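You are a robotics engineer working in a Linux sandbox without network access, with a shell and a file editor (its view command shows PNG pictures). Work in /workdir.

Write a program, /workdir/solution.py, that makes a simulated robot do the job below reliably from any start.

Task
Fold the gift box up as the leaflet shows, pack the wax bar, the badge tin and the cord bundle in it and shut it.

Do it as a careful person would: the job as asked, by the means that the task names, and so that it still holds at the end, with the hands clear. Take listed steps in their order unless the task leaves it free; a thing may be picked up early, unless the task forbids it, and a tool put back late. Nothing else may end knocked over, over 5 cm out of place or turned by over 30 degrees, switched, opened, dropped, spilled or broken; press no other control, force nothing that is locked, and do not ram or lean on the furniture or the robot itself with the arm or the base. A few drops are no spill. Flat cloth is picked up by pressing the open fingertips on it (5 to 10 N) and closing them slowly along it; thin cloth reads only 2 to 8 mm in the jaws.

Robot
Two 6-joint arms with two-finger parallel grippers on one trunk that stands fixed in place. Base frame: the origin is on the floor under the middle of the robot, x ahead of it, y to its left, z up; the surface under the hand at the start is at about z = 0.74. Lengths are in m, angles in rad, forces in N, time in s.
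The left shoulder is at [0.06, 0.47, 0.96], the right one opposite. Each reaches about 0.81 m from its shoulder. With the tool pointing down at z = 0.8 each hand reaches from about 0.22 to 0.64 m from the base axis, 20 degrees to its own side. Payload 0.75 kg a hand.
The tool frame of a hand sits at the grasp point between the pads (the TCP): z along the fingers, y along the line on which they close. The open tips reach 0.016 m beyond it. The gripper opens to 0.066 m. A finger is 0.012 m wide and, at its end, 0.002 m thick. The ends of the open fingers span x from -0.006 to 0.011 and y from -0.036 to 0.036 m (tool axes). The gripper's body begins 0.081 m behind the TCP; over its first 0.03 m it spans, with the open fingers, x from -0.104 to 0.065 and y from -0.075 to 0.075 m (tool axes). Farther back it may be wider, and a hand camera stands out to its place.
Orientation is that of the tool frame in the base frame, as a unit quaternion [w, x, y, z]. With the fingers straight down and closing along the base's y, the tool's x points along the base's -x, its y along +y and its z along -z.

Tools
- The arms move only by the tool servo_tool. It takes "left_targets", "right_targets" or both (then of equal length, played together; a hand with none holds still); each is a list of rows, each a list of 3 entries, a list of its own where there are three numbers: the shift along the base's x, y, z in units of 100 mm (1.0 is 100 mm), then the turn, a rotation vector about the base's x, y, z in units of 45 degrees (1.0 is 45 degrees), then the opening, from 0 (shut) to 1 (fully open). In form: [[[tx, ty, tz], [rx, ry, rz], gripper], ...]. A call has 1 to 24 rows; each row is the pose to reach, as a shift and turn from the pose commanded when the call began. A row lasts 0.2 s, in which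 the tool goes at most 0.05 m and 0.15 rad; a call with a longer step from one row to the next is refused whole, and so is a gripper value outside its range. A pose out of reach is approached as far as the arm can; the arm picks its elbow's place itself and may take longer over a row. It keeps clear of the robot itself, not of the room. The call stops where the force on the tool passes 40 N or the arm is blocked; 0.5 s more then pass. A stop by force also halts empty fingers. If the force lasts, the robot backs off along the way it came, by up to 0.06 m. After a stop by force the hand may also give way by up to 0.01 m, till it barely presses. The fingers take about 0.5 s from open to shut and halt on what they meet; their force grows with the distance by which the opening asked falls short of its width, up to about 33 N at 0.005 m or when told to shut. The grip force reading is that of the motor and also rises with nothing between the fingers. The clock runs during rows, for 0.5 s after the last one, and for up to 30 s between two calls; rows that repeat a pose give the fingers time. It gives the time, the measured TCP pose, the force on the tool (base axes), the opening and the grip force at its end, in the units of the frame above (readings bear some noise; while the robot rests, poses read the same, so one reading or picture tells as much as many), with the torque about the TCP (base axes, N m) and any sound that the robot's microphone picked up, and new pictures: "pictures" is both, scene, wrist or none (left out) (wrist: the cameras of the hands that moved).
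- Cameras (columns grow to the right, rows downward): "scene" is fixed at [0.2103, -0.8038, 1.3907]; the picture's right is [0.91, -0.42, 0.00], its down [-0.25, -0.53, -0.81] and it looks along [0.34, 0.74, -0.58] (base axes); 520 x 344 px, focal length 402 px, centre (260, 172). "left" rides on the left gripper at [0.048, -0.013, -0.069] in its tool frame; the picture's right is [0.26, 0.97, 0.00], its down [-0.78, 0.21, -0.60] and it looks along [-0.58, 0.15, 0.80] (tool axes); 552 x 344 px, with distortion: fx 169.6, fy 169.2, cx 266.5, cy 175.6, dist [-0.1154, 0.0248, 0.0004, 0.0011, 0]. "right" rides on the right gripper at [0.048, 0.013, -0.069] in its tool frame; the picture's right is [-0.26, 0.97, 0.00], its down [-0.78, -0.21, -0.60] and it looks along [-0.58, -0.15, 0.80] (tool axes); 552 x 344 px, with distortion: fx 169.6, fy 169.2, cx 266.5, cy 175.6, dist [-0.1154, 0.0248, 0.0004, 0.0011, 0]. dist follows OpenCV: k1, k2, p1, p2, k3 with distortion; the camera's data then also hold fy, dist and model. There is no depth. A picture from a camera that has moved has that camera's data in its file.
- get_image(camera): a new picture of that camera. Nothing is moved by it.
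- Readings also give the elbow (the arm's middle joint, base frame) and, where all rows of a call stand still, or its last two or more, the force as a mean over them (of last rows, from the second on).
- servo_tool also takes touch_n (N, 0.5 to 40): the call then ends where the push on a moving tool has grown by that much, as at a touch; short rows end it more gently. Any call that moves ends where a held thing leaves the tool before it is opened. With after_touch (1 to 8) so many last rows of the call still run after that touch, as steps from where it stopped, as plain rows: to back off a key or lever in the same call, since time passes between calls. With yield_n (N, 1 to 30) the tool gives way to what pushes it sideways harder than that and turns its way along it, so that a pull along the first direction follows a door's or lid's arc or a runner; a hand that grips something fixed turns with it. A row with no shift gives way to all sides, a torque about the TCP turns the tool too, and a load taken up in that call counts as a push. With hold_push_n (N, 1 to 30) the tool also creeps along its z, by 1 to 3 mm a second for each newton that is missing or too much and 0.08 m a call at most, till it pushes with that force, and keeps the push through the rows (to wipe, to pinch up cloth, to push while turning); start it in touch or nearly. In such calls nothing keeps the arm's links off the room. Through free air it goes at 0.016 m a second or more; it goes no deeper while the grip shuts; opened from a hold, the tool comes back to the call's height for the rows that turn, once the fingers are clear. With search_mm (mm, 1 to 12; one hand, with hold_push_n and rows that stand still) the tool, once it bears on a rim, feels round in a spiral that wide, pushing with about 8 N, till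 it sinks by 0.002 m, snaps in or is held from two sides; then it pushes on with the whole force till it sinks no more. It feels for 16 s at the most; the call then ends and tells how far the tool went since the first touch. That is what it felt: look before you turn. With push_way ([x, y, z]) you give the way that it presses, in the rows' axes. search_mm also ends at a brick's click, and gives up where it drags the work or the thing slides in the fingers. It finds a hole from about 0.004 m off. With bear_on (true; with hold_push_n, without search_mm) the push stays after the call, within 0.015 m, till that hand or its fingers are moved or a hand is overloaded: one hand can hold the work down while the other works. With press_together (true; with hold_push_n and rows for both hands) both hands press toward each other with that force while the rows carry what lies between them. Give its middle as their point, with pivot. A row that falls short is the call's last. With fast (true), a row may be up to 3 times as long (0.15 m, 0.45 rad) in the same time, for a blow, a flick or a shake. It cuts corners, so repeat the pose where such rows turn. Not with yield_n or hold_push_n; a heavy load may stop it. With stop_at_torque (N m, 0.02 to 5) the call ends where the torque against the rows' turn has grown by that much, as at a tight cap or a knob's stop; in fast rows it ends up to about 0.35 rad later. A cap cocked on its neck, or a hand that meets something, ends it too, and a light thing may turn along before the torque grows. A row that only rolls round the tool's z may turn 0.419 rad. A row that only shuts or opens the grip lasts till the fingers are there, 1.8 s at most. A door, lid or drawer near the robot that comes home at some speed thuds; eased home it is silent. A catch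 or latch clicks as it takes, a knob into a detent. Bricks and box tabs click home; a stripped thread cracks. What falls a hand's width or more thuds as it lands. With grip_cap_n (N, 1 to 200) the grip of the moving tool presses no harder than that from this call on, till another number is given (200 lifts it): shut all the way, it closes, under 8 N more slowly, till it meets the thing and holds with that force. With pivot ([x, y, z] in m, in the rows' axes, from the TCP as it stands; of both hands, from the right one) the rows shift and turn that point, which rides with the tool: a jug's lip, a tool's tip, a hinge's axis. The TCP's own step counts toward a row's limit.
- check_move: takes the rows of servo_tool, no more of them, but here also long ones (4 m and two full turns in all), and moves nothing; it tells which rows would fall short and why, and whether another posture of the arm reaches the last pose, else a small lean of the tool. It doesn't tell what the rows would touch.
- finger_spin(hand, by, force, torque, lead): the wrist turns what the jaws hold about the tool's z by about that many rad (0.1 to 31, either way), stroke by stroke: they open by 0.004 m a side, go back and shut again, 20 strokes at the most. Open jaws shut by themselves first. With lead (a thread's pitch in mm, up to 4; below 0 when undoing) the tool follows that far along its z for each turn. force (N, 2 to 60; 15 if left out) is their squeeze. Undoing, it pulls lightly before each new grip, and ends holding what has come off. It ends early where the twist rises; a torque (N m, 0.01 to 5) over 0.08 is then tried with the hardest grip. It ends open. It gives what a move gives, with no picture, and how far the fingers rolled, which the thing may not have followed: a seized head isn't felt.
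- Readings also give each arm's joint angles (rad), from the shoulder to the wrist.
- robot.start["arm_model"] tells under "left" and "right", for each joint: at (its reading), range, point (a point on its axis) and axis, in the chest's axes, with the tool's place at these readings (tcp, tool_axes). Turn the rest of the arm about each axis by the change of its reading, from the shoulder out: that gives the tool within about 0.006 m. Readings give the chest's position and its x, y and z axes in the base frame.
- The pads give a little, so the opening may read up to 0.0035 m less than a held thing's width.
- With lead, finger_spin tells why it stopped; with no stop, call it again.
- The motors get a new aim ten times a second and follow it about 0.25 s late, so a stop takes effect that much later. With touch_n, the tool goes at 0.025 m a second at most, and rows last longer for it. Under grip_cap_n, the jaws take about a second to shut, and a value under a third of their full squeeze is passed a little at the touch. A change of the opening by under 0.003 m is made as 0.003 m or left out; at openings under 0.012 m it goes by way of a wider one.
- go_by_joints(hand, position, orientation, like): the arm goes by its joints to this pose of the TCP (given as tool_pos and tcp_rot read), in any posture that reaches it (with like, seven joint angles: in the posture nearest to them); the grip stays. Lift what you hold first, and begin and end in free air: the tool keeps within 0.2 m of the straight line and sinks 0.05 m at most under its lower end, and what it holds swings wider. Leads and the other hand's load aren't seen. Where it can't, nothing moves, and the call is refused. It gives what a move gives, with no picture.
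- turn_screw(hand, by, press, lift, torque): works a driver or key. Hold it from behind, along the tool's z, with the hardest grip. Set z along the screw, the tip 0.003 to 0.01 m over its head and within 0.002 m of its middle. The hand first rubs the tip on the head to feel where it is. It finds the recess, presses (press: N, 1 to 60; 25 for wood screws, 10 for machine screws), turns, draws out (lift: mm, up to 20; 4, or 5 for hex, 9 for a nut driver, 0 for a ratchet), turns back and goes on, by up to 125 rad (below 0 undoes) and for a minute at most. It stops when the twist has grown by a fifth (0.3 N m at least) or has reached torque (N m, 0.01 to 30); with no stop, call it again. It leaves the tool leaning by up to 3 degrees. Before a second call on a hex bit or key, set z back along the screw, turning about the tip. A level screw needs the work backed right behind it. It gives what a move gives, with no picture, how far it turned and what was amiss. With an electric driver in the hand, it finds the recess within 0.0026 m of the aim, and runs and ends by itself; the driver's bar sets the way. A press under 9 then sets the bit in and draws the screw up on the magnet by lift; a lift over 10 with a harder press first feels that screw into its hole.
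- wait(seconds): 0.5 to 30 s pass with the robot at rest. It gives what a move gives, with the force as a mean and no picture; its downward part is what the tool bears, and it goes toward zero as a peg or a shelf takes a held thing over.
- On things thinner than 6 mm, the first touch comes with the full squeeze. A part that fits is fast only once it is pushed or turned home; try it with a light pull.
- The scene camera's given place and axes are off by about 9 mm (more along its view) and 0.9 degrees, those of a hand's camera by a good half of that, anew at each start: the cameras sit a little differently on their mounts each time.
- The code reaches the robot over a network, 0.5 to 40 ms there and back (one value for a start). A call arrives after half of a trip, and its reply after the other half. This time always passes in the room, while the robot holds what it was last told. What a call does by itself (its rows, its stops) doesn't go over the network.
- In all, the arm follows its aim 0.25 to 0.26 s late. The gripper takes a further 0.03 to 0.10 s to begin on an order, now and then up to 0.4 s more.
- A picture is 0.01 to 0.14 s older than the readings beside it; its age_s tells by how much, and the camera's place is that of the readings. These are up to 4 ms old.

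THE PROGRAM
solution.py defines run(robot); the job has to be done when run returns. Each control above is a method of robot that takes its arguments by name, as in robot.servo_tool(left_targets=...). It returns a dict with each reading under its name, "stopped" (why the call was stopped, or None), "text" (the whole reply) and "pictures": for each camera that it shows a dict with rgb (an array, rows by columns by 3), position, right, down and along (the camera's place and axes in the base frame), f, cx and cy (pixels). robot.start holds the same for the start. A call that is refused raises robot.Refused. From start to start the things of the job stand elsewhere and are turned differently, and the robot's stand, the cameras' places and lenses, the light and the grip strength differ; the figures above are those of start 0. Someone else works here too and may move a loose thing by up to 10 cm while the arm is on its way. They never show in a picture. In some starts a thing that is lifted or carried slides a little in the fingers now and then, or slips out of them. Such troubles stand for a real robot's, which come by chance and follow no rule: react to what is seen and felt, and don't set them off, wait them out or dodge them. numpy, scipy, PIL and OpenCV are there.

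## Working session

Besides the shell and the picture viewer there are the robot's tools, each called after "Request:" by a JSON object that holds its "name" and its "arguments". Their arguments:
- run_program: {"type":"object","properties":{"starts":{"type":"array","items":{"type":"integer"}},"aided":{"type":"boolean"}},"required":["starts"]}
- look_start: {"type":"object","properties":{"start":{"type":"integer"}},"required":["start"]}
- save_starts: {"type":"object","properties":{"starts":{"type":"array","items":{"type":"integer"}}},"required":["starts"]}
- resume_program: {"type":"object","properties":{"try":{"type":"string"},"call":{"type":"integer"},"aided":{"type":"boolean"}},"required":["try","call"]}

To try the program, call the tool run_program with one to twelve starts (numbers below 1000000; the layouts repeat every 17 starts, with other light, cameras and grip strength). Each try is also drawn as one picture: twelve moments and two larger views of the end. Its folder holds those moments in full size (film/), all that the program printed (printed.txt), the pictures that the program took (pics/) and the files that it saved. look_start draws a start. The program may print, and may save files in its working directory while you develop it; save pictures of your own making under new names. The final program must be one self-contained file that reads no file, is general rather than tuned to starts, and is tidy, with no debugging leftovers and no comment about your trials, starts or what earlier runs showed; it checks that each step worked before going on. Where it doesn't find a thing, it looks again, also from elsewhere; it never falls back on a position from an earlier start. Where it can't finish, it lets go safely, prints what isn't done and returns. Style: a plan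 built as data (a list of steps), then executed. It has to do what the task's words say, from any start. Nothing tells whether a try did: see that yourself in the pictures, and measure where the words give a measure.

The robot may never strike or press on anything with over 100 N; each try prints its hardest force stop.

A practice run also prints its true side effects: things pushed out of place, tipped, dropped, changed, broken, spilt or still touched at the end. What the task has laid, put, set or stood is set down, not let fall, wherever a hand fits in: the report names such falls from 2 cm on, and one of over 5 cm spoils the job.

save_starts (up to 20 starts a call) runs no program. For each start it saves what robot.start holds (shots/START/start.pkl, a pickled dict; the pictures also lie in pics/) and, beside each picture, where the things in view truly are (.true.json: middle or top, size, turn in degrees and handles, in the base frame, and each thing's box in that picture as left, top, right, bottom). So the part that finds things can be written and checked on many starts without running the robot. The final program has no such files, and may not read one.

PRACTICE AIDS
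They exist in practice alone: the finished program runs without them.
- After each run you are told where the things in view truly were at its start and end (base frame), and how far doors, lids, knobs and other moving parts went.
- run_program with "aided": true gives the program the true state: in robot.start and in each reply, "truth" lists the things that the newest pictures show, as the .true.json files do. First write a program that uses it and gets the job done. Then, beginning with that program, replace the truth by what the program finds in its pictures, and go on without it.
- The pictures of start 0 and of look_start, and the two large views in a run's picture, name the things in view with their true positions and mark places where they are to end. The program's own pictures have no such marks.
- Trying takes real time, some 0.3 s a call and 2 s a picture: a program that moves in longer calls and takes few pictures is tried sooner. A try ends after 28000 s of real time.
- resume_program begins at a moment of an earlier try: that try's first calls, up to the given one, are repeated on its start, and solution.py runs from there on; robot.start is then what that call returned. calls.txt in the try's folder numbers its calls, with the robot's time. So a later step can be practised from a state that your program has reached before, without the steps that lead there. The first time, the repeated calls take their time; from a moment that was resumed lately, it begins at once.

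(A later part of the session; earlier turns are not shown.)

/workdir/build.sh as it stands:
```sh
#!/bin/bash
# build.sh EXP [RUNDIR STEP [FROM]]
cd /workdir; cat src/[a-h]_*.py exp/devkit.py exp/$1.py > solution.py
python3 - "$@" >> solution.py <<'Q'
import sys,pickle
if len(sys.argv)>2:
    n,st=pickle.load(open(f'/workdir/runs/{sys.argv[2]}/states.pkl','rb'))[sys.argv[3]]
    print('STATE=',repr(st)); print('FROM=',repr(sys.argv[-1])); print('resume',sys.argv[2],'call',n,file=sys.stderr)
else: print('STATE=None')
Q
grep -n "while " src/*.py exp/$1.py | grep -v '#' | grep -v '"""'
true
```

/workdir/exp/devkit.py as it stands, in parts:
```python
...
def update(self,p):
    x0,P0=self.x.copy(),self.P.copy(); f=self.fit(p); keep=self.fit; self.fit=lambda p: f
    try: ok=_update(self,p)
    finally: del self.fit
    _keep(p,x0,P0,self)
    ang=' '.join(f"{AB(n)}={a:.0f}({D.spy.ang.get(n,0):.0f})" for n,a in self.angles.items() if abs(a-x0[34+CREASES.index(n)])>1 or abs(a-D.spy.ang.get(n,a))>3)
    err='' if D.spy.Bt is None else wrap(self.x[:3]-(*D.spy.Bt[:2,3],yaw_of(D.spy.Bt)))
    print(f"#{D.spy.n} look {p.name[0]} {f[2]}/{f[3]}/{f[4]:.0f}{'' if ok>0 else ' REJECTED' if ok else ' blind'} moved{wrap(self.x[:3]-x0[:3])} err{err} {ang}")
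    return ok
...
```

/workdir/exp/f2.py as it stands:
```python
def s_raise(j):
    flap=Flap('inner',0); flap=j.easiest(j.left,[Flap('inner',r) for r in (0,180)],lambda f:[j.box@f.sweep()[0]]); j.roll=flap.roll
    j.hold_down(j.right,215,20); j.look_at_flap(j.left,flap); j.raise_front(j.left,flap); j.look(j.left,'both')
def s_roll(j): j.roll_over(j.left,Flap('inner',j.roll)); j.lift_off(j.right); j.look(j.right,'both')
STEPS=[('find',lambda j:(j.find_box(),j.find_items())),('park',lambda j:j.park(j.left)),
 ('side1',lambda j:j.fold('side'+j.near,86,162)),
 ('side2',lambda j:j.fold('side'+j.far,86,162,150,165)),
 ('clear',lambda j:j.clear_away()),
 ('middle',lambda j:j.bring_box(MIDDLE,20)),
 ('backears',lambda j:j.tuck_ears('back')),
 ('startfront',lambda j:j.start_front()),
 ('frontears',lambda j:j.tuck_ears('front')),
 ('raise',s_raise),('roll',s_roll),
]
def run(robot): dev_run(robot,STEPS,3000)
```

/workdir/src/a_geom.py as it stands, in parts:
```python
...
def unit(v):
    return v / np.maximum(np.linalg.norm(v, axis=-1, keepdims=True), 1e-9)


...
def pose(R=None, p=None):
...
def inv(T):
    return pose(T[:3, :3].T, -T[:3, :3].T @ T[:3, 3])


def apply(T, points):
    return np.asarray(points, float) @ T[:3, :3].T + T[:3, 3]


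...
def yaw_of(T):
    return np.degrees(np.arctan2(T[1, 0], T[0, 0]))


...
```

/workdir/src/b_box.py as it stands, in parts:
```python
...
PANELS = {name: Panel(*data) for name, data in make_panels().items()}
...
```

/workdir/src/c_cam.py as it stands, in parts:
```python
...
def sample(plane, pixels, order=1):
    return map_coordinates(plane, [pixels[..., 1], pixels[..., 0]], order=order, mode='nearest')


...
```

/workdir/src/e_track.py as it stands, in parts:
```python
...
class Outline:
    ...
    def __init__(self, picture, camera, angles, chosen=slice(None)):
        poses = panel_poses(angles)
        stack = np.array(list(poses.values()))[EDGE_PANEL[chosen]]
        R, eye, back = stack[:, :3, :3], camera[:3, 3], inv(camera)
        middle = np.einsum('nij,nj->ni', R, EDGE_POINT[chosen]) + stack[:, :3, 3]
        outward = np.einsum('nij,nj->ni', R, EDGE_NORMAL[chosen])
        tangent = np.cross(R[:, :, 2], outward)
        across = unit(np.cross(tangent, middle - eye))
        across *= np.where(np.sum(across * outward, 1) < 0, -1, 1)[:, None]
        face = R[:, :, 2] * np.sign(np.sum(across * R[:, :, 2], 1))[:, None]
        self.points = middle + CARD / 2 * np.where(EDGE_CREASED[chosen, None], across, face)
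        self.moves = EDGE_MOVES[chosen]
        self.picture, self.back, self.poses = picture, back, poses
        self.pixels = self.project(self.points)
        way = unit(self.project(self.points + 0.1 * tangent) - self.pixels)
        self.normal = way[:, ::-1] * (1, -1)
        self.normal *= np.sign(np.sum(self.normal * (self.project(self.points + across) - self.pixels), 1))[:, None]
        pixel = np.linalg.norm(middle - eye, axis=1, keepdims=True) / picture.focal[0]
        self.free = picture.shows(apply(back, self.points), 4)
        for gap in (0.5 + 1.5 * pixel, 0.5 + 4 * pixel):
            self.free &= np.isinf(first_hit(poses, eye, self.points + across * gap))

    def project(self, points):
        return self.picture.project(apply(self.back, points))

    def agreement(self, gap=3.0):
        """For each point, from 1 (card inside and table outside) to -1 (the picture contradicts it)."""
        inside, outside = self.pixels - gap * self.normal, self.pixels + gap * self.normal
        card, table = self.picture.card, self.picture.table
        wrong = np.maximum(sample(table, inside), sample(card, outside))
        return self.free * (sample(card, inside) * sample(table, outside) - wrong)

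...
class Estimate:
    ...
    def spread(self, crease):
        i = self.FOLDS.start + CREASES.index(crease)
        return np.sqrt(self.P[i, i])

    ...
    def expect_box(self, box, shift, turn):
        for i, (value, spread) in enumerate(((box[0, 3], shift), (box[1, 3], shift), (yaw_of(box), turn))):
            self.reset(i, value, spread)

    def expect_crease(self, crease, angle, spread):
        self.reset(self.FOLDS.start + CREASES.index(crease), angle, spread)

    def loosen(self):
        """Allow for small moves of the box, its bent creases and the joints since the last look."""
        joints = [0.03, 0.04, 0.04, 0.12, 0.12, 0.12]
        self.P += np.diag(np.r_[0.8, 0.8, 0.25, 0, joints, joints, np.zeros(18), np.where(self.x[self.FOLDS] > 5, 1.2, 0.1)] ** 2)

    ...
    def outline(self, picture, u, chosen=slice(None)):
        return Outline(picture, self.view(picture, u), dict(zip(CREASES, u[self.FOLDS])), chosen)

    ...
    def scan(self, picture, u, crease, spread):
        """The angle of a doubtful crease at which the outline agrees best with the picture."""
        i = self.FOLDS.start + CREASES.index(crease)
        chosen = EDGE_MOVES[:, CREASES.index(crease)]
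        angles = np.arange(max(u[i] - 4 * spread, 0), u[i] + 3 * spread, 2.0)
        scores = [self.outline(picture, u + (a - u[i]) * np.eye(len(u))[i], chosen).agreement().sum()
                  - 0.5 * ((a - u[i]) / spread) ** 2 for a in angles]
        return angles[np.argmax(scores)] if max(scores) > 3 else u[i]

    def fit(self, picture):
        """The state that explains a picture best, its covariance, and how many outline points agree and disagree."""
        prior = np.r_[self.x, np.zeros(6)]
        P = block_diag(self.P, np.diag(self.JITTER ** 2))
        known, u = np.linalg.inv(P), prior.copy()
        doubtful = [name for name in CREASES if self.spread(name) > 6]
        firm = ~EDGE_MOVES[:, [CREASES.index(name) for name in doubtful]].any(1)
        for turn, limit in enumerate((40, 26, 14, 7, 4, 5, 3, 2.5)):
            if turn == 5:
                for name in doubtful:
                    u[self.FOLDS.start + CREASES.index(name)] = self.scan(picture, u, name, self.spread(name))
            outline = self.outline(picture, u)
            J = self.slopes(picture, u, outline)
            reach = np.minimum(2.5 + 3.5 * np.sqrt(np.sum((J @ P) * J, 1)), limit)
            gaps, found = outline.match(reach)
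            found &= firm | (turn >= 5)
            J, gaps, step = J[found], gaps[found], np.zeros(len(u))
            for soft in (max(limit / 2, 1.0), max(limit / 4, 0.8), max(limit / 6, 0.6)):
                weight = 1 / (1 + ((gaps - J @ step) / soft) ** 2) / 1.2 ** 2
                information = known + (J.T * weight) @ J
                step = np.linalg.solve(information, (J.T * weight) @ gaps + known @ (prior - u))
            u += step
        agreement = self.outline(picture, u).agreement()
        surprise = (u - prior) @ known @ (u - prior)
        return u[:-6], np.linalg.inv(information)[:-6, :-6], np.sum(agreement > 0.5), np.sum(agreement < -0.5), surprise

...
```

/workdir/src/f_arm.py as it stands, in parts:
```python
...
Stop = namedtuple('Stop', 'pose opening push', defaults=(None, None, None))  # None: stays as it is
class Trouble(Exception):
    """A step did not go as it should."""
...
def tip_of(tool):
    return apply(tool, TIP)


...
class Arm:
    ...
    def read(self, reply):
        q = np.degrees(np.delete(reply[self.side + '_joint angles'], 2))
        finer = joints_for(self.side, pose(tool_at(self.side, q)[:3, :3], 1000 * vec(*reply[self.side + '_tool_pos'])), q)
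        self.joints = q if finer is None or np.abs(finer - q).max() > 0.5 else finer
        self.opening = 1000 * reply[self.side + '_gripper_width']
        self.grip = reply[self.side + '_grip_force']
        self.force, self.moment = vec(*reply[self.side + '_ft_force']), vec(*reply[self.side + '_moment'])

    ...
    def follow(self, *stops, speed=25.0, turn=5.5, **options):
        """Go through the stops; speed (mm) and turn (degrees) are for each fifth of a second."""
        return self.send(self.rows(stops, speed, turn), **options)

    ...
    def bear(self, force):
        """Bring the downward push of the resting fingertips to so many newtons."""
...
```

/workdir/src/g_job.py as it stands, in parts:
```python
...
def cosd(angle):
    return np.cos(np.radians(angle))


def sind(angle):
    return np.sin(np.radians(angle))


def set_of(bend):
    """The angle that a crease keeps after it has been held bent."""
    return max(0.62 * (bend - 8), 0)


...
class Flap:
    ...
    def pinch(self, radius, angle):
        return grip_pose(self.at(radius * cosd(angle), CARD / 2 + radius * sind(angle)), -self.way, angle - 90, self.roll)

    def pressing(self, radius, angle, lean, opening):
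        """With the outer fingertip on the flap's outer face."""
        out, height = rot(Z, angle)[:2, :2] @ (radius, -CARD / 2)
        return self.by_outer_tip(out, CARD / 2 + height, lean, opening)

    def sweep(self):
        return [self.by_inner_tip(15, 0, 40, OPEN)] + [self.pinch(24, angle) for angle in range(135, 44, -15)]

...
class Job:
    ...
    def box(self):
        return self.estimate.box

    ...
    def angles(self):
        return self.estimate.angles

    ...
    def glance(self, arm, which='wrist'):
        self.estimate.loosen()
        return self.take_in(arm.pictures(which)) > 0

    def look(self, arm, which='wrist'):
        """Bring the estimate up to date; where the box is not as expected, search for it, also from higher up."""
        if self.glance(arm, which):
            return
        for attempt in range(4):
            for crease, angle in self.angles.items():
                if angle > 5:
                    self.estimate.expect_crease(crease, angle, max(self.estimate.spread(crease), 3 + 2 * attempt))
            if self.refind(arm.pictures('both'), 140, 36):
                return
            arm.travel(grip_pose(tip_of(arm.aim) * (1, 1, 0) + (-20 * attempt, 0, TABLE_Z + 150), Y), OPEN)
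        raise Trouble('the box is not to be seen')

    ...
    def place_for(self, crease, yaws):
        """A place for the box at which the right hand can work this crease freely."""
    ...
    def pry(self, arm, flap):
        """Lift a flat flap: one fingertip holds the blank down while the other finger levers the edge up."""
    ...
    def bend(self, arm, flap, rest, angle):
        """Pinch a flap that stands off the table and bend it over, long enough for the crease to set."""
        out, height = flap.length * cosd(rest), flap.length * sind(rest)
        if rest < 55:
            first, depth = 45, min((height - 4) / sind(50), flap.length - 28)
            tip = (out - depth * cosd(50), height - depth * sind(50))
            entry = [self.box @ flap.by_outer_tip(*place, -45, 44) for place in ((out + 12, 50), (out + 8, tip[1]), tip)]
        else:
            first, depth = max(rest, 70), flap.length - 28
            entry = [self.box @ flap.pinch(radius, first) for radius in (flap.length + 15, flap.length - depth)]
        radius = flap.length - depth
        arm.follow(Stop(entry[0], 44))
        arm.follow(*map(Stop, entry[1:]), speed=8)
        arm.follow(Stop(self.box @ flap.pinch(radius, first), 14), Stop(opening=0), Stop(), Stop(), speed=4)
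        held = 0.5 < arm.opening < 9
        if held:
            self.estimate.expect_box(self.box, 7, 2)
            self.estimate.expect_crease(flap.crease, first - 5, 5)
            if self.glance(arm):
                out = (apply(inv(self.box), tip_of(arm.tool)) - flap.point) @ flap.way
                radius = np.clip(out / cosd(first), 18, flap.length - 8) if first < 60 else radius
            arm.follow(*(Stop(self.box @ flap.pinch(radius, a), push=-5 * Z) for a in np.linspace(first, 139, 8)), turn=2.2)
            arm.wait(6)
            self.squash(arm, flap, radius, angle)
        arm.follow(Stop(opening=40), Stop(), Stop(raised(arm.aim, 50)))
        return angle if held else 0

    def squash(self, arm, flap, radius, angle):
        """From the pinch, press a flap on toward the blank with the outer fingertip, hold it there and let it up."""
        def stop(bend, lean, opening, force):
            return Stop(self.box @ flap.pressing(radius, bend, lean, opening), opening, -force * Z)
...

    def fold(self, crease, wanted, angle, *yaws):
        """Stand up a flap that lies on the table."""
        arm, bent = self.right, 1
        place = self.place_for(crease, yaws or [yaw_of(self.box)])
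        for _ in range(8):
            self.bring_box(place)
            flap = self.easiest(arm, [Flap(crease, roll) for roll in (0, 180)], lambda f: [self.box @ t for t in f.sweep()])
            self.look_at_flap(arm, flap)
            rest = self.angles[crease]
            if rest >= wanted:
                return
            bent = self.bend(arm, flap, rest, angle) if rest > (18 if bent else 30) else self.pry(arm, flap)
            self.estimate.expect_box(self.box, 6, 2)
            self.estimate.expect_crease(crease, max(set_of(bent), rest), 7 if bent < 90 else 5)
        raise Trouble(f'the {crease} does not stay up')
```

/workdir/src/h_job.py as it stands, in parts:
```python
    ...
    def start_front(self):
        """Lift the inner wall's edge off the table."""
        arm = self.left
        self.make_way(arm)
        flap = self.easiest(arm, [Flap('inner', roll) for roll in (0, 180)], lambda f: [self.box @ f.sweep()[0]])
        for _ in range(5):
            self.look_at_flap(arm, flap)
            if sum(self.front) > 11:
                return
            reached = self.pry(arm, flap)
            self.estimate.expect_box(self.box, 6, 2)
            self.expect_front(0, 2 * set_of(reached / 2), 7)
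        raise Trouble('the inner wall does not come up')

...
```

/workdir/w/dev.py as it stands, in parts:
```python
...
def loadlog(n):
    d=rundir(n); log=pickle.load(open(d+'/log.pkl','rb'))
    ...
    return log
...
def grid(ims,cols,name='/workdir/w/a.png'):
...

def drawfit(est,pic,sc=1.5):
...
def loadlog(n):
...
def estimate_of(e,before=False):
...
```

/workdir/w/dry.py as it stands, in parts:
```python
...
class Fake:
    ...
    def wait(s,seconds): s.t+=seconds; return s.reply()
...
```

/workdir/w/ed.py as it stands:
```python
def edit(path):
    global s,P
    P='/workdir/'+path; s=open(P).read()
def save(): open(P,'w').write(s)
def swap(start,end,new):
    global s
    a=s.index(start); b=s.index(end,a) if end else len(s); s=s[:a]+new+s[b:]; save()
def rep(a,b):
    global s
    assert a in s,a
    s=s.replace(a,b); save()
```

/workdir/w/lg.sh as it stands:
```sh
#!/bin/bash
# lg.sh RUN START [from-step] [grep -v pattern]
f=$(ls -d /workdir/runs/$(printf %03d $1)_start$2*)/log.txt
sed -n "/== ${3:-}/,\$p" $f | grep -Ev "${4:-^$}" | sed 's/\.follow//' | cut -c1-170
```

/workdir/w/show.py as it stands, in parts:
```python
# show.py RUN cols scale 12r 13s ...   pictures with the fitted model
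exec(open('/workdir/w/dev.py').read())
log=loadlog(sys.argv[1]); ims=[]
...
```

```bash
cd /workdir; w/lg.sh 32 7 side1 'pry|feel|travel' | grep -A22 -m1 'bend ' | cut -c1-150; echo; w/lg.sh 32 3 side1 'pry|feel|travel' | grep -E 'bend |squash|wait.*w[23]|==|look' | sed -n '/bend/,/== clear/p' | cut -c1-150 | head -60
```

```text
#37 78s bend r [120 2 64] L45 e[-1.0 1.5 -1.4] F[-0 -1 1] w43.7/0 | 464,-302,157 
#38 80s bend r [98 -2 19] L45 e[0.7 -2.2 -0.5] F[1 3 3] w43.7/0 | 464,-302,157 
#39 82s bend r [98 -2 27] L45 e[-1.9 -1.5 1.4] F[-2 -4 -4] w2.2/31 | 469,-306,156 s+=42 s-=1
#40 look r 65/33/8 REJECTED moved[0. 0. 0.] err[-6.3  3.2  0.6] 
#43 94s bend r [45 -1 26] L48 e[-5.6 -1.4 2.1] F[3 2 9] w1.9/32 | 468,-303,157 s+=137 be+=-2 fe+=-2
#44 101s wait r [45 -1 25] L48 e[-5.9 -1.4 1.8] F[2 1 7] w1.9/31 | 468,-303,157 be+=-4 fe+=-4
#45 104s squash r [44 -0 15] L30 e[1.6 -0.1 -1.8] F[-2 -3 8] w17.3/3 | 468,-303,157 s+=140 be+=-8 fe+=-7
#46 108s squash r [37 -1 16] L3 e[7.1 -0.6 3.7] F[2 1 16] w29.5/3 | 468,-303,157 s+=143 be+=-13 fe+=-13
#47 109s squash r [37 -1 16] L2 e[7.1 -0.6 3.6] F[5 2 18] w29.0/2 | 468,-303,157 s+=144 be+=-16 fe+=-16
#48 113s wait r [37 -1 16] L2 e[7.0 -0.6 3.4] F[3 1 18] w28.8/2 | 468,-303,157 be+=-19 fe+=-18
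#49 114s squash r [37 -1 16] L2 e[6.7 -0.6 3.0] F[1 -1 22] w29.0/2 | 468,-303,157 s+=146 be+=-20 fe+=-19
#50 117s wait r [36 -1 15] L2 e[6.5 -0.6 2.6] F[1 -1 20] w28.8/2 | 468,-303,157 s+=147 be+=-24 fe+=-24
#51 118s squash r [36 -0 15] L2 e[6.4 -0.3 2.5] F[4 2 23] w28.6/1 | 468,-303,157 
#52 121s wait r [36 -0 15] L2 e[6.2 -0.3 2.1] F[4 0 22] w28.6/1 | 468,-303,157 s+=148 be+=-28 fe+=-28
#53 124s squash r [65 1 34] L0 e[-1.4 1.0 -0.6] F[-5 -4 -2] w28.3/0 | 479,-311,156 s+=88 be+=-12 fe+=-12
#54 126s bend r [63 -2 86] L0 e[-3.1 -1.5 1.4] F[-0 -1 -3] w40.3/0 | 479,-311,156 
#56 look r 125/27/22 moved[12.8 -9.3 -0.1] err[-3.5 -1.1  0.5] s+=77(88) fe+=-0(-12) be+=0(-12)
#57 129s bend r [93 -1 67] L13 e[1.3 -1.4 1.2] F[-3 -4 -2] w43.9/0 | 479,-311,156 
#58 131s bend r [84 1 28] L13 e[0.8 0.6 -0.7] F[2 3 2] w43.9/0 | 479,-311,156 
#59 132s bend r [82 -1 28] L13 e[-0.5 -1.1 -0.5] F[1 0 1] w1.9/31 | 479,-310,157 s+=77
#60 look r 66/13/10 moved[ 2.2  3.  -0.3] err[-1.3  0.9 -0.7] s+=88(77) fe+=-0(-12) be+=0(-12)
#62 142s bend r [54 -1 19] L48 e[-1.6 -1.0 -0.9] F[6 3 6] w1.9/31 | 484,-308,157 s+=138
#63 148s wait r [54 -1 19] L49 e[-1.8 -1.1 -1.0] F[5 3 6] w1.9/31 | 484,-308,157 

#45 87s bend r [122 1 64] L45 e[0.6 1.2 -1.1] F[-2 0 3] w44.7/0 | 458,-262,-169 
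#46 89s bend r [99 0 20] L45 e[0.4 0.3 0.6] F[3 2 2] w44.7/0 | 458,-262,-169 
#47 92s bend r [101 1 29] L45 e[-0.4 1.4 2.8] F[-2 -0 -0] w2.1/30 | 463,-262,-170 s+=41 s-=1
#48 look r 92/33/3 REJECTED moved[0. 0. 0.] err[-16.   -0.1   0.6] 
#51 104s bend r [44 1 30] L48 e[-6.2 0.9 5.5] F[4 2 11] w1.8/30 | 459,-260,-169 s+=137 be+=-2 fe+=-2
#53 114s squash r [42 1 18] L30 e[0.4 1.5 0.4] F[-5 -0 11] w18.0/4 | 459,-260,-169 s+=142 be+=-13 fe+=-12
#54 118s squash r [34 1 18] L3 e[5.3 1.0 5.1] F[2 1 20] w30.6/4 | 459,-260,-169 s+=147 be+=-22 fe+=-22
#55 119s squash r [34 1 18] L3 e[5.0 0.9 4.8] F[3 1 21] w30.6/3 | 459,-260,-169 s+=148 be+=-25 fe+=-25
#56 123s wait r [34 1 17] L2 e[5.0 1.1 4.2] F[2 2 19] w30.0/2 | 459,-260,-169 s+=149 be+=-30 fe+=-30
#57 123s squash r [34 1 17] L2 e[4.9 1.0 4.0] F[0 2 21] w30.0/2 | 459,-260,-169 be+=-32 fe+=-31
#58 127s wait r [33 1 17] L2 e[4.4 1.0 3.4] F[1 1 19] w29.7/0 | 459,-260,-169 s+=151 be+=-40 fe+=-40
#59 128s squash r [33 1 16] L2 e[4.1 0.9 3.0] F[-2 0 22] w29.7/1 | 459,-260,-169 s+=152 be+=-42 fe+=-42
#60 131s wait r [32 1 14] L2 e[3.5 1.0 1.0] F[-3 -1 18] w29.1/0 | 459,-260,-169 s+=156 be+=-58 fe+=-57
#61 135s squash r [66 -0 35] L0 e[0.1 -0.4 -1.3] F[-5 -2 -3] w29.4/0 | 470,-258,-170 s+=92 be+=-27 fe+=-27
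#62 136s bend r [66 -1 86] L0 e[-0.4 -1.1 -0.1] F[-0 -1 -4] w40.5/0 | 470,-258,-170 
#64 look r 129/39/15 moved[11.5  0.7  0.3] err[-11.5  -3.3   0.9] s+=79(92) fe+=0(-27) be+=0(-27)
#65 139s bend r [91 0 66] L11 e[1.1 0.4 -0.5] F[-5 -1 -2] w44.1/0 | 470,-258,-170 
#66 141s bend r [81 1 30] L11 e[-0.6 0.9 1.1] F[3 2 2] w44.1/0 | 470,-258,-170 
#67 142s bend r [79 0 30] L12 e[-2.5 0.2 1.4] F[3 0 2] w1.8/30 | 471,-258,-170 s+=78 fe+=-25
#68 look r 70/6/0 moved[ 2.1  3.5 -0.3] err[-10.4   0.2   0.5] s+=74(78) fe+=0(-25) be+=0(-27)
#70 150s bend r [53 3 22] L48 e[-2.3 2.6 2.0] F[10 4 9] w1.8/30 | 472,-257,-170 s+=139 be+=-26
#72 161s squash r [48 3 12] L30 e[0.6 2.6 -2.3] F[-2 1 11] w16.5/4 | 472,-257,-170 s+=150 be+=-37 fe+=-37
#73 165s squash r [42 2 12] L3 e[6.7 2.2 1.2] F[0 0 17] w28.5/2 | 472,-257,-170 s+=153 be+=-47 fe+=-46
#74 166s squash r [42 2 12] L3 e[6.5 2.2 0.8] F[-0 0 16] w28.5/3 | 472,-256,-170 s+=154 be+=-50 fe+=-50
#75 169s wait r [41 2 12] L3 e[5.3 2.3 0.6] F[-1 1 14] w31.5/0 | 472,-256,-170 be+=-55 fe+=-55
#76 170s squash r [41 2 12] L3 e[5.2 2.2 0.5] F[-2 1 14] w31.5/0 | 472,-256,-170 s+=155
#77 174s wait r [41 2 12] L3 e[5.3 2.2 0.5] F[-1 0 15] w31.5/0 | 472,-256,-170 
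#78 174s squash r [41 2 12] L3 e[5.3 2.2 0.6] F[1 1 14] w31.2/0 | 472,-256,-170 
#79 178s wait r [41 2 12] L3 e[5.3 2.2 0.5] F[1 2 15] w31.2/0 | 472,-256,-170 
#80 181s squash r [66 -0 29] L0 e[0.6 -0.0 -0.6] F[-6 -2 -3] w31.2/0 | 479,-255,-170 s+=92 be+=-29 fe+=-28
#81 182s bend r [66 0 79] L0 e[0.8 0.2 -0.6] F[-0 0 -3] w40.2/0 | 479,-255,-170 
#83 look r 134/41/10 moved[ 7.2  1.6 -0.9] err[-11.2  -1.2  -0.4] s+=81(92) fe+=0(-28) be+=0(-29)
#84 185s bend r [87 -0 67] L9 e[-0.1 -0.3 0.1] F[-6 -2 -3] w43.8/0 | 479,-255,-170 
#85 187s bend r [81 0 30] L9 e[0.1 0.0 0.8] F[4 2 2] w43.8/0 | 479,-255,-170 
#86 188s bend r [79 -1 30] L10 e[-2.1 -0.8 1.1] F[2 -0 2] w1.8/30 | 482,-255,-171 s+=80
#87 look r 68/5/0 moved[ 2.   3.2 -0.3] err[-12.1   1.9   0.3] s+=76(80) fe+=0(-28) be+=0(-29)
#89 196s bend r [53 1 22] L49 e[-1.9 0.9 2.1] F[10 3 8] w1.8/30 | 482,-254,-171 s+=139
#91 206s squash r [49 1 11] L30 e[2.0 1.5 -3.2] F[-4 -1 9] w16.8/4 | 482,-254,-171 s+=150 be+=-39 fe+=-39
#92 210s squash r [43 2 12] L4 e[7.5 1.6 0.8] F[0 0 17] w29.1/4 | 482,-254,-171 s+=153 be+=-48 fe+=-47
#93 211s squash r [43 1 12] L3 e[7.3 1.5 0.5] F[1 0 18] w29.1/3 | 482,-254,-171 s+=154 be+=-51 fe+=-51
#94 215s wait r [43 1 11] L3 e[7.2 1.2 -0.0] F[0 1 17] w28.8/2 | 482,-254,-171 s+=156 be+=-58 fe+=-57
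#95 215s squash r [42 1 11] L3 e[7.2 1.2 -0.1] F[2 1 16] w28.8/2 | 482,-254,-171 
#96 219s wait r [42 1 11] L3 e[7.1 1.1 -0.2] F[2 1 15] w28.8/2 | 482,-254,-171 be+=-60 fe+=-60
#97 220s squash r [42 1 11] L3 e[7.1 1.1 -0.2] F[1 1 15] w28.8/2 | 482,-254,-171 
#98 223s wait r [42 1 11] L3 e[7.1 1.2 -0.2] F[1 2 15] w28.5/2 | 482,-254,-171 s+=157 be+=-61 fe+=-61
#99 226s squash r [66 -0 28] L0 e[0.5 -0.1 -1.6] F[-6 -2 -2] w31.2/0 | 488,-253,-171 s+=94 be+=-33 fe+=-33
#100 228s bend r [66 1 79] L0 e[1.0 0.5 -0.7] F[1 1 -4] w40.2/0 | 488,-253,-171 
#102 look r 77/49/21 REJECTED moved[0. 0. 0.] err[-18.1  -0.1   0.3] fe+=0(-33) be+=0(-33)
#103 look s 201/1/0 moved[ 7.8 -1.4 -0.7] err[-10.3  -1.5  -0.3] fe+=0(-33) be+=-0(-33)
#103 look r 111/46/2 REJECTED moved[0. 0. 0.] err[-10.3  -1.5  -0.3] fe+=0(-33) be+=-0(-33)
#103 look s 201/1/0 moved[-5.4 -1.5 -0.7] err[-9.5 -1.6 -0.4] fe+=0(-33) be+=-0(-33)
#103 look r 113/36/0 REJECTED moved[0. 0. 0.] err[-9.5 -1.6 -0.4] fe+=0(-33) be+=-0(-33)
#103 look s 201/1/8 moved[-4.9 38.4  5.3] err[-9.  -3.7 -0.4] fe+=0(-33) be+=-0(-33)
#103 look r 110/46/2 REJECTED moved[0. 0. 0.] err[-9.  -3.7 -0.4] fe+=0(-33) be+=-0(-33)
#103 look s 82/104/20 REJECTED moved[0. 0. 0.] err[  -4.1 -112.1  -11.7] fe+=0(-33) be+=0(-33)
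#103 look r 74/46/14 REJECTED moved[0. 0. 0.] err[  -4.1 -112.1  -11.7] fe+=0(-33) be+=0(-33)
#108 look s 190/2/1 moved[2.4 2.1 0.7] err[-10.9  -2.2   0.3] s+=90(89) fe+=-0(-33) be+=0(-33)
#108 look r 116/43/0 REJECTED moved[0. 0. 0.] err[-10.9  -2.2   0.3] fe+=-0(-33) be+=0(-33)
#110 look r 118/35/0 moved[-0.3  0.4 -0. ] err[-11.3  -1.9   0.3] fe+=0(-33) be+=0(-33)
== side2 at call 110
```

```bash
cd /workdir; python3 - <<'E'
exec(open('w/ed.py').read())
edit('src/e_track.py')
rep('''        way = unit(self.project(self.points + 0.1 * tangent) - self.pixels)
        self.normal = way[:, ::-1] * (1, -1)
''','''        way = (self.project(self.points + 0.1 * tangent) - self.pixels) / 0.1
        self.weight = np.minimum(np.linalg.norm(way, axis=1) / 0.8, 1) if picture.name != 'scene' else np.ones(len(way))
        self.normal = unit(way)[:, ::-1] * (1, -1)
''')
rep("return self.free * (sample(card, inside)","return self.free * self.weight * (sample(card, inside)")
rep("angles = np.arange(max(u[i] - 4 * spread, 0), u[i] + 3 * spread, 2.0)","angles = np.arange(max(u[i] - 4 * spread, -60 if 'ear' in crease else 0), u[i] + 3 * spread, 2.0)")
rep("weight = 1 / (1 + ((gaps - J @ step) / soft) ** 2) / 1.2 ** 2","weight = outline.weight[found] / (1 + ((gaps - J @ step) / soft) ** 2) / 1.2 ** 2")
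rep("np.sum(agreement > 0.5), np.sum(agreement < -0.5), surprise","agreement.clip(0).sum(), -agreement.clip(None, 0).sum(), surprise")
rep("np.where(self.x[self.FOLDS] > 5, 1.2, 0.1)","np.where(abs(self.x[self.FOLDS]) > 5, 1.2, 0.1)")
edit('src/g_job.py')
rep("                if angle > 5:","                if abs(angle) > 5:")
swap('''            rest = self.angles[crease]
            if rest >= wanted''','''        raise Trouble(f'the {crease} does not stay up')''','''            rest = self.angles[crease]
            if rest > 70 and ears:
                rest = 83.5 - 0.33 * self.angles[min(ears, key=self.estimate.spread)]
                self.estimate.expect_crease(crease, rest, 1.5)
            if rest >= wanted:
                return
            angle += 4 * (rest > 70)
            bent = self.bend(arm, flap, rest, angle) if rest > (18 if bent else 30) else self.pry(arm, flap)
            self.estimate.expect_box(self.box, 6, 2)
            self.estimate.expect_crease(crease, max(set_of(bent), rest), 7)
            if bent > 90:
                self.estimate.expect_box(pose(p=-10 * self.box[:3, :3] @ flap.way) @ self.box, 8, 2)
                self.estimate.expect_crease(crease, set_of(bent - 6), 3.5)
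                for ear in ears:
                    self.estimate.expect_crease(ear, -20, 9)
''')
rep('''        place = self.place_for(crease, yaws or [yaw_of(self.box)])
''','''        ears = [name for name, panel in PANELS.items() if panel.parent == crease]
        place = self.place_for(crease, yaws or [yaw_of(self.box)])
''')
edit('src/h_job.py')
rep("lambda f: [self.box @ f.sweep()[0]])","lambda f: [self.box @ f.pinch(24, a) for a in (130, 90, 45)])")
edit('exp/f2.py')
rep("lambda f:[j.box@f.sweep()[0]]","lambda f:[j.box@f.pinch(24,a) for a in (130,90,45)]")
s=s.replace(",86,162",",88.5,162"); save()
edit('exp/devkit.py')
rep("{f[2]}/{f[3]}/{f[4]:.0f}","{f[2]:.0f}/{f[3]:.0f}/{f[4]:.0f}")
E
cat > w/refit.py <<'E'
# refit.py RUN n+cam ... : refit logged looks with the present tracker (priors as logged, with overrides)
exec(open('/workdir/w/dev.py').read())
log=loadlog(sys.argv[1]); ims=[]
for a in sys.argv[3:]:
    for e in log:
        if e['n']==int(a[:-1]) and e['name'][0]==a[-1]:
            est=estimate_of(e); est.x,est.P=e['x0'].copy(),e['P0'].copy(); exec(sys.argv[2])
            f=est.fit(e['pic']); est.x,est.P=f[:2]
            print(a,np.round(f[2:]),{n:(round(v),round(e['ang'].get(n,0)),round(est.spread(n),1)) for n,v in est.angles.items() if abs(v)>3})
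            im=drawfit(est,e['pic'],1.1); cv2.putText(im,a,(4,14),0,.5,(0,255,255),1); ims.append(im); break
grid(ims,2)
E
python3 w/refit.py 032_start3 "est.expect_crease('side+',92,3.5);est.expect_crease('front ear+',-20,9);est.expect_crease('back ear+',-20,9);est.expect_box(est.box,8,2)" 64r 83r; python3 w/refit.py 032_start7 "est.expect_crease('side+',92,3.5);est.expect_crease('front ear+',-20,9);est.expect_crease('back ear+',-20,9);est.expect_box(est.box,8,2)" 56r;  python3 w/refit.py 032_start3 "" 48r; cp w/a.png w/b.png; python3 w/refit.py 032_start7 "" 40r; python3 -c "
import cv2,numpy as np
a=cv2.imread('/workdir/w/a.png');b=cv2.imread('/workdir/w/b.png');w=a.shape[1]//2;cv2.imwrite('/workdir/w/a.png',np.hstack([a[:,:w],b[:,:w]]))"
```

```text
64r [112.   5.   4.] {'side+': (91, 92, np.float64(1.5)), 'front ear+': (-26, -27, np.float64(1.1)), 'back ear+': (-25, -27, np.float64(4.2))}
83r [114.   6.   3.] {'side+': (91, 92, np.float64(1.4)), 'front ear+': (-27, -28, np.float64(1.1)), 'back ear+': (-27, -29, np.float64(4.5))}
56r [110.   5.   7.] {'side+': (90, 88, np.float64(2.1)), 'front ear+': (-13, -12, np.float64(1.1)), 'back ear+': (-17, -12, np.float64(6.2))}
48r [64. 15.  2.] {'side+': (40, 41, np.float64(2.2))}
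40r [53. 13.  5.] {'side+': (49, 42, np.float64(2.4))}
```

View /workdir/w/a.png

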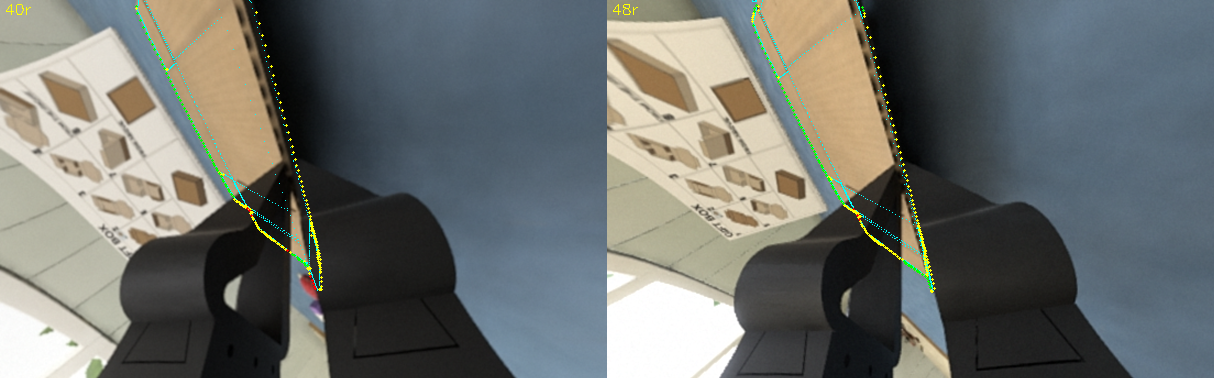

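```bash
cd /workdir; python3 - <<'E'
exec(open('w/ed.py').read())
edit('src/g_job.py')
swap('''            self.estimate.expect_box(self.box, 7, 2)
            self.estimate.expect_crease(flap.crease, first - 5, 5)''','''            arm.wait(6)''','''            arm.follow(*(Stop(self.box @ flap.pinch(radius, a), push=-5 * Z) for a in np.linspace(first, 90, 4)), turn=2.2)
            arm.bear(8)
            held_at = apply(inv(self.box), tip_of(arm.tool)) - flap.point
            radius = np.clip(held_at[2], 18, flap.length - 6)
            self.estimate.expect_box(self.box @ pose(p=(held_at @ flap.way) * flap.way), 4, 2)
            self.estimate.expect_crease(flap.crease, 87, 3)
            self.glance(arm)
            arm.follow(*(Stop(self.box @ flap.pinch(radius, a), push=-7 * Z) for a in np.linspace(90, 139, 4)), turn=2.2)
''')
swap('''        def stop(bend, lean, opening, force):''','''    def fold(''','''        def stop(bend, lean, opening, share=1.0):
            way = unit(cosd(bend) * Z - 0.8 * sind(bend) * self.box[:3, :3] @ flap.way)
            return Stop(self.box @ flap.pressing(radius, bend, lean, opening), opening, share * 480 / radius * way)
        arm.follow(Stop(push=stop(139, 49, 0).push), Stop(), stop(143, 44, 12), stop(147, 30, 16), turn=2)
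        arm.follow(stop(152, 14, 24), stop(angle, 2, 30), turn=1.5)
        for _ in range(3):
            excess = tip_of(arm.tool)[2] - tip_of(arm.aim)[2]
            arm.follow(Stop(push=arm.push + np.clip(2 * excess, -5, min(5, 28 - arm.force[2])) * unit(arm.push)))
            arm.wait(3)
        arm.follow(stop(140, 0, 30, 0.5), stop(120, 0, 30, 0.1), stop(100, 0, 30, 0), stop(85, 0, 30, 0), speed=4)

''')
edit('exp/f2.py')
s=s.replace(",88.5,162",",88.5,157"); save()
E
./build.sh f2; timeout 280 python3 w/dry.py 7 3| grep -v '^#' | grep -v == | cut -c1-200
```

```text
END call 289 real 7s 
close: {}
END call 277 real 7s 
close: {('slab', 31): 3, ('slab', 32): 0, ('other', 169): 6}
```

Request:
{"name": "run_program", "arguments": {"starts": [7,3], "aided": true}}

```text
start 7: the program ran to its end; ended at 435 s after 206 calls; force stops 0; side effects: none; picture: runs/033_start7/film.png
truly, at the start (base frame, m): gift box middle [0.39, -0.269, 0.741], turned 163.0 degrees; wax bar middle [0.559, 0.059, 0.749], turned -61.0 degrees; gift box inside top [0.39, -0.27, 0.743], turned 163.0 degrees; badge tin middle [0.614, -0.123, 0.749], turned 26.0 degrees; cord bundle middle [0.511, -0.057, 0.749], turned -6.0 degrees; gift box right side middle [0.292, -0.24, 0.741], turned to -0.0 degrees (shut 90.0, open 0.0); gift box back wall middle [0.36, -0.371, 0.741], turned to -0.0 degrees (shut 90.0, open 0.0); gift box right back ear middle [0.262, -0.342, 0.741], turned to 0.0 degrees (shut 90.0, open 0.0); gift box front wall middle [0.421, -0.166, 0.741], turned to -0.0 degrees (shut 90.0, open 0.0); gift box right front ear middle [0.323, -0.137, 0.741], turned to -0.0 degrees (shut 90.0, open 0.0); gift box left side middle [0.488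, -0.298, 0.741], turned to -0.0 degrees (shut 90.0, open 0.0); gift box wall top middle [0.429, -0.138, 0.741], turned to -0.0 degrees (shut 90.0, open 0.0); gift box left back ear middle [0.457, -0.4, 0.741], turned to 0.0 degrees (shut 90.0, open 0.0); gift box inner wall middle [0.437, -0.111, 0.741], turned to 0.0 degrees (shut 90.0, open 0.0); gift box left front ear middle [0.518, -0.195, 0.741], turned to -0.0 degrees (shut 90.0, open 0.0); gift box lid middle [0.331, -0.469, 0.741], turned to 0.0 degrees (shut 90.0, open 0.0)
truly, at the end (base frame, m): gift box middle [0.302, -0.31, 0.742], turned 167.0 degrees; wax bar middle [0.437, 0.322, 0.749], turned -90.0 degrees; gift box inside top [0.301, -0.312, 0.743], turned 167.0 degrees; badge tin middle [0.513, 0.219, 0.749], turned 1.0 degrees; cord bundle middle [0.539, 0.32, 0.749], turned 90.0 degrees; gift box right side middle [0.221, -0.292, 0.766], turned to 76.3 degrees (shut 90.0, open 0.0); gift box right front ear middle [0.237, -0.187, 0.765], turned to -14.5 degrees (shut 90.0, open 0.0); gift box right back ear middle [0.192, -0.394, 0.765], turned to -14.1 degrees (shut 90.0, open 0.0); gift box front wall middle [0.325, -0.205, 0.742], turned to 0.0 degrees (shut 90.0, open 0.0); gift box back wall middle [0.279, -0.415, 0.742], turned to -0.0 degrees (shut 90.0, open 0.0); gift box left side middle [0.376, -0.327, 0.767], turned to 90.5 degrees (shut 90.0, open 0.0); gift box wall top middle [0.331, -0.177, 0.742], turned to -0.0 degrees (shut 90.0, open 0.0); gift box inner wall middle [0.337, -0.149, 0.742], turned to -0.0 degrees (shut 90.0, open 0.0); gift box left front ear middle [0.409, -0.226, 0.767], turned to -20.8 degrees (shut 90.0, open 0.0); gift box left back ear middle [0.363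, -0.431, 0.767], turned to -21.0 degrees (shut 90.0, open 0.0); gift box lid middle [0.256, -0.514, 0.741], turned to 0.0 degrees (shut 90.0, open 0.0)
truly, parts that move: gift box right side turns from 90 (shut) to 0 (open) degrees: -0 at the start, -0 to 151.4 on the way, 76.3 at the end; gift box back wall turns from 90 (shut) to 0 (open) degrees: -0 at the start, -0 to -0 on the way, -0 at the end; gift box right back ear turns from 90 (shut) to 0 (open) degrees: 0 at the start, -40.2 to 0.1 on the way, -14.1 at the end; gift box front wall turns from 90 (shut) to 0 (open) degrees: -0 at the start, -0 to 0.2 on the way, 0 at the end; gift box right front ear turns from 90 (shut) to 0 (open) degrees: -0 at the start, -39.8 to -0 on the way, -14.5 at the end; gift box left side turns from 90 (shut) to 0 (open) degrees: -0 at the start, -0 to 152.9 on the way, 90.5 at the end; gift box wall top turns from 90 (shut) to 0 (open) degrees: -0 at the start, -0 to -0 on the way, -0 at the end; gift box left back ear turns from 90 (shut) to 0 (open) degrees: 0 at the start, -45.3 to 0.1 on the way, -21 at the end
FAILED Trouble('the right arm halted: out of reach') [('<lambda>', 1573), ('bring_box', 1083), ('carry_box', 1066), ('follow', 774), ('send', 1486), ('send', 747), ('play', 744)]
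END call 206 real 388s s+=76 back=-0 be+=-14 front=0 fe+=-14 s-=90 rim=-0 be-=-21 inner=-0 fe-=-21 lid=0 w+=0 w-=0

start 3: the program ran to its end; ended at 812 s after 392 calls; force stops 0; side effects: none; picture: runs/033_start3/film.png
truly, at the start (base frame, m): gift box middle [0.429, -0.108, 0.741], turned -167.0 degrees; wax bar middle [0.587, 0.271, 0.749], turned 76.0 degrees; gift box inside top [0.43, -0.11, 0.743], turned -167.0 degrees; badge tin middle [0.638, 0.165, 0.749], turned 11.0 degrees; cord bundle middle [0.559, 0.081, 0.749], turned -19.0 degrees; gift box right side middle [0.33, -0.13, 0.741], turned to -0.0 degrees (shut 90.0, open 0.0); gift box right back ear middle [0.353, -0.234, 0.741], turned to 0.0 degrees (shut 90.0, open 0.0); gift box right front ear middle [0.306, -0.025, 0.741], turned to -0.0 degrees (shut 90.0, open 0.0); gift box back wall middle [0.453, -0.213, 0.741], turned to -0.0 degrees (shut 90.0, open 0.0); gift box front wall middle [0.406, -0.003, 0.741], turned to -0.0 degrees (shut 90.0, open 0.0); gift box wall top middle [0.399, 0.025, 0.741], turned to -0.0 degrees (shut 90.0, open 0.0); gift box inner wall middle [0.393, 0.053, 0.741], turned to 0.0 degrees (shut 90.0, open 0.0); gift box right lid wing middle [0.386, -0.335, 0.741], turned to 0.0 degrees (shut 90.0, open 0.0); gift box left side middle [0.529, -0.086, 0.741], turned to -0.0 degrees (shut 90.0, open 0.0); gift box lid middle [0.475, -0.312, 0.741], turned to 0.0 degrees (shut 90.0, open 0.0); gift box left back ear middle [0.552, -0.19, 0.741], turned to 0.0 degrees (shut 90.0, open 0.0)
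truly, at the end (base frame, m): gift box middle [0.347, -0.007, 0.741], turned -180.0 degrees; wax bar middle [0.445, 0.323, 0.749], turned 90.0 degrees; gift box inside top [0.347, -0.009, 0.743], turned -180.0 degrees; badge tin middle [0.52, 0.219, 0.749], turned -34.0 degrees; cord bundle middle [0.543, 0.33, 0.749], turned 86.0 degrees; gift box inner wall middle [0.346, 0.08, 0.796], turned to 59.7 degrees (shut 90.0, open 0.0); gift box wall top middle [0.346, 0.105, 0.785], turned to 49.5 degrees (shut 90.0, open 0.0); gift box front wall middle [0.346, 0.09, 0.762], turned to 52.2 degrees (shut 90.0, open 0.0); gift box left front ear middle [0.394, 0.073, 0.767], turned to 86.8 degrees (shut 90.0, open 0.0); gift box lid middle [0.348, -0.217, 0.742], turned to -0.0 degrees (shut 90.0, open 0.0); gift box right front ear middle [0.298, 0.072, 0.767], turned to 86.8 degrees (shut 90.0, open 0.0); gift box left lid wing middle [0.44, -0.219, 0.742], turned to 0.2 degrees (shut 90.0, open 0.0); gift box left side middle [0.423, -0.007, 0.767], turned to 89.3 degrees (shut 90.0, open 0.0); gift box right lid wing middle [0.256, -0.22, 0.742], turned to 0.1 degrees (shut 90.0, open 0.0); gift box lid flap middle [0.348, -0.314, 0.742], turned to 0.1 degrees (shut 90.0, open 0.0); gift box back wall middle [0.347, -0.115, 0.742], turned to 0.0 degrees (shut 90.0, open 0.0)
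truly, parts that move: gift box right side turns from 90 (shut) to 0 (open) degrees: -0 at the start, -0 to 152.1 on the way, 89.3 at the end; gift box right back ear turns from 90 (shut) to 0 (open) degrees: 0 at the start, -42.3 to 142.8 on the way, 83.4 at the end; gift box right front ear turns from 90 (shut) to 0 (open) degrees: -0 at the start, -41.9 to 143.2 on the way, 86.8 at the end; gift box back wall turns from 90 (shut) to 0 (open) degrees: -0 at the start, -1.1 to 5.1 on the way, 0 at the end; gift box front wall turns from 90 (shut) to 0 (open) degrees: -0 at the start, -1.2 to 90.5 on the way, 52.2 at the end; gift box wall top turns from 90 (shut) to 0 (open) degrees: -0 at the start, -0.2 to 90.6 on the way, 49.5 at the end; gift box inner wall turns from 90 (shut) to 0 (open) degrees: 0 at the start, 0 to 109.7 on the way, 59.7 at the end; gift box right lid wing turns from 90 (shut) to 0 (open) degrees: 0 at the start, 0 to 0.1 on the way, 0.1 at the end
#392 look r 112/15/5 moved[-0.8 -1.6 -0. ] err[-3.5 -0.4 -0.2] front=89(52) rim=90(50) inner=90(60) fe+=84(87) fe-=83(87)
END call 392 real 762s s+=89 be+=83 fe+=87 back=0 front=52 rim=50 inner=60 w+=0 s-=89 lid=-0 be-=84 flap=0 w-=0 fe-=87
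```

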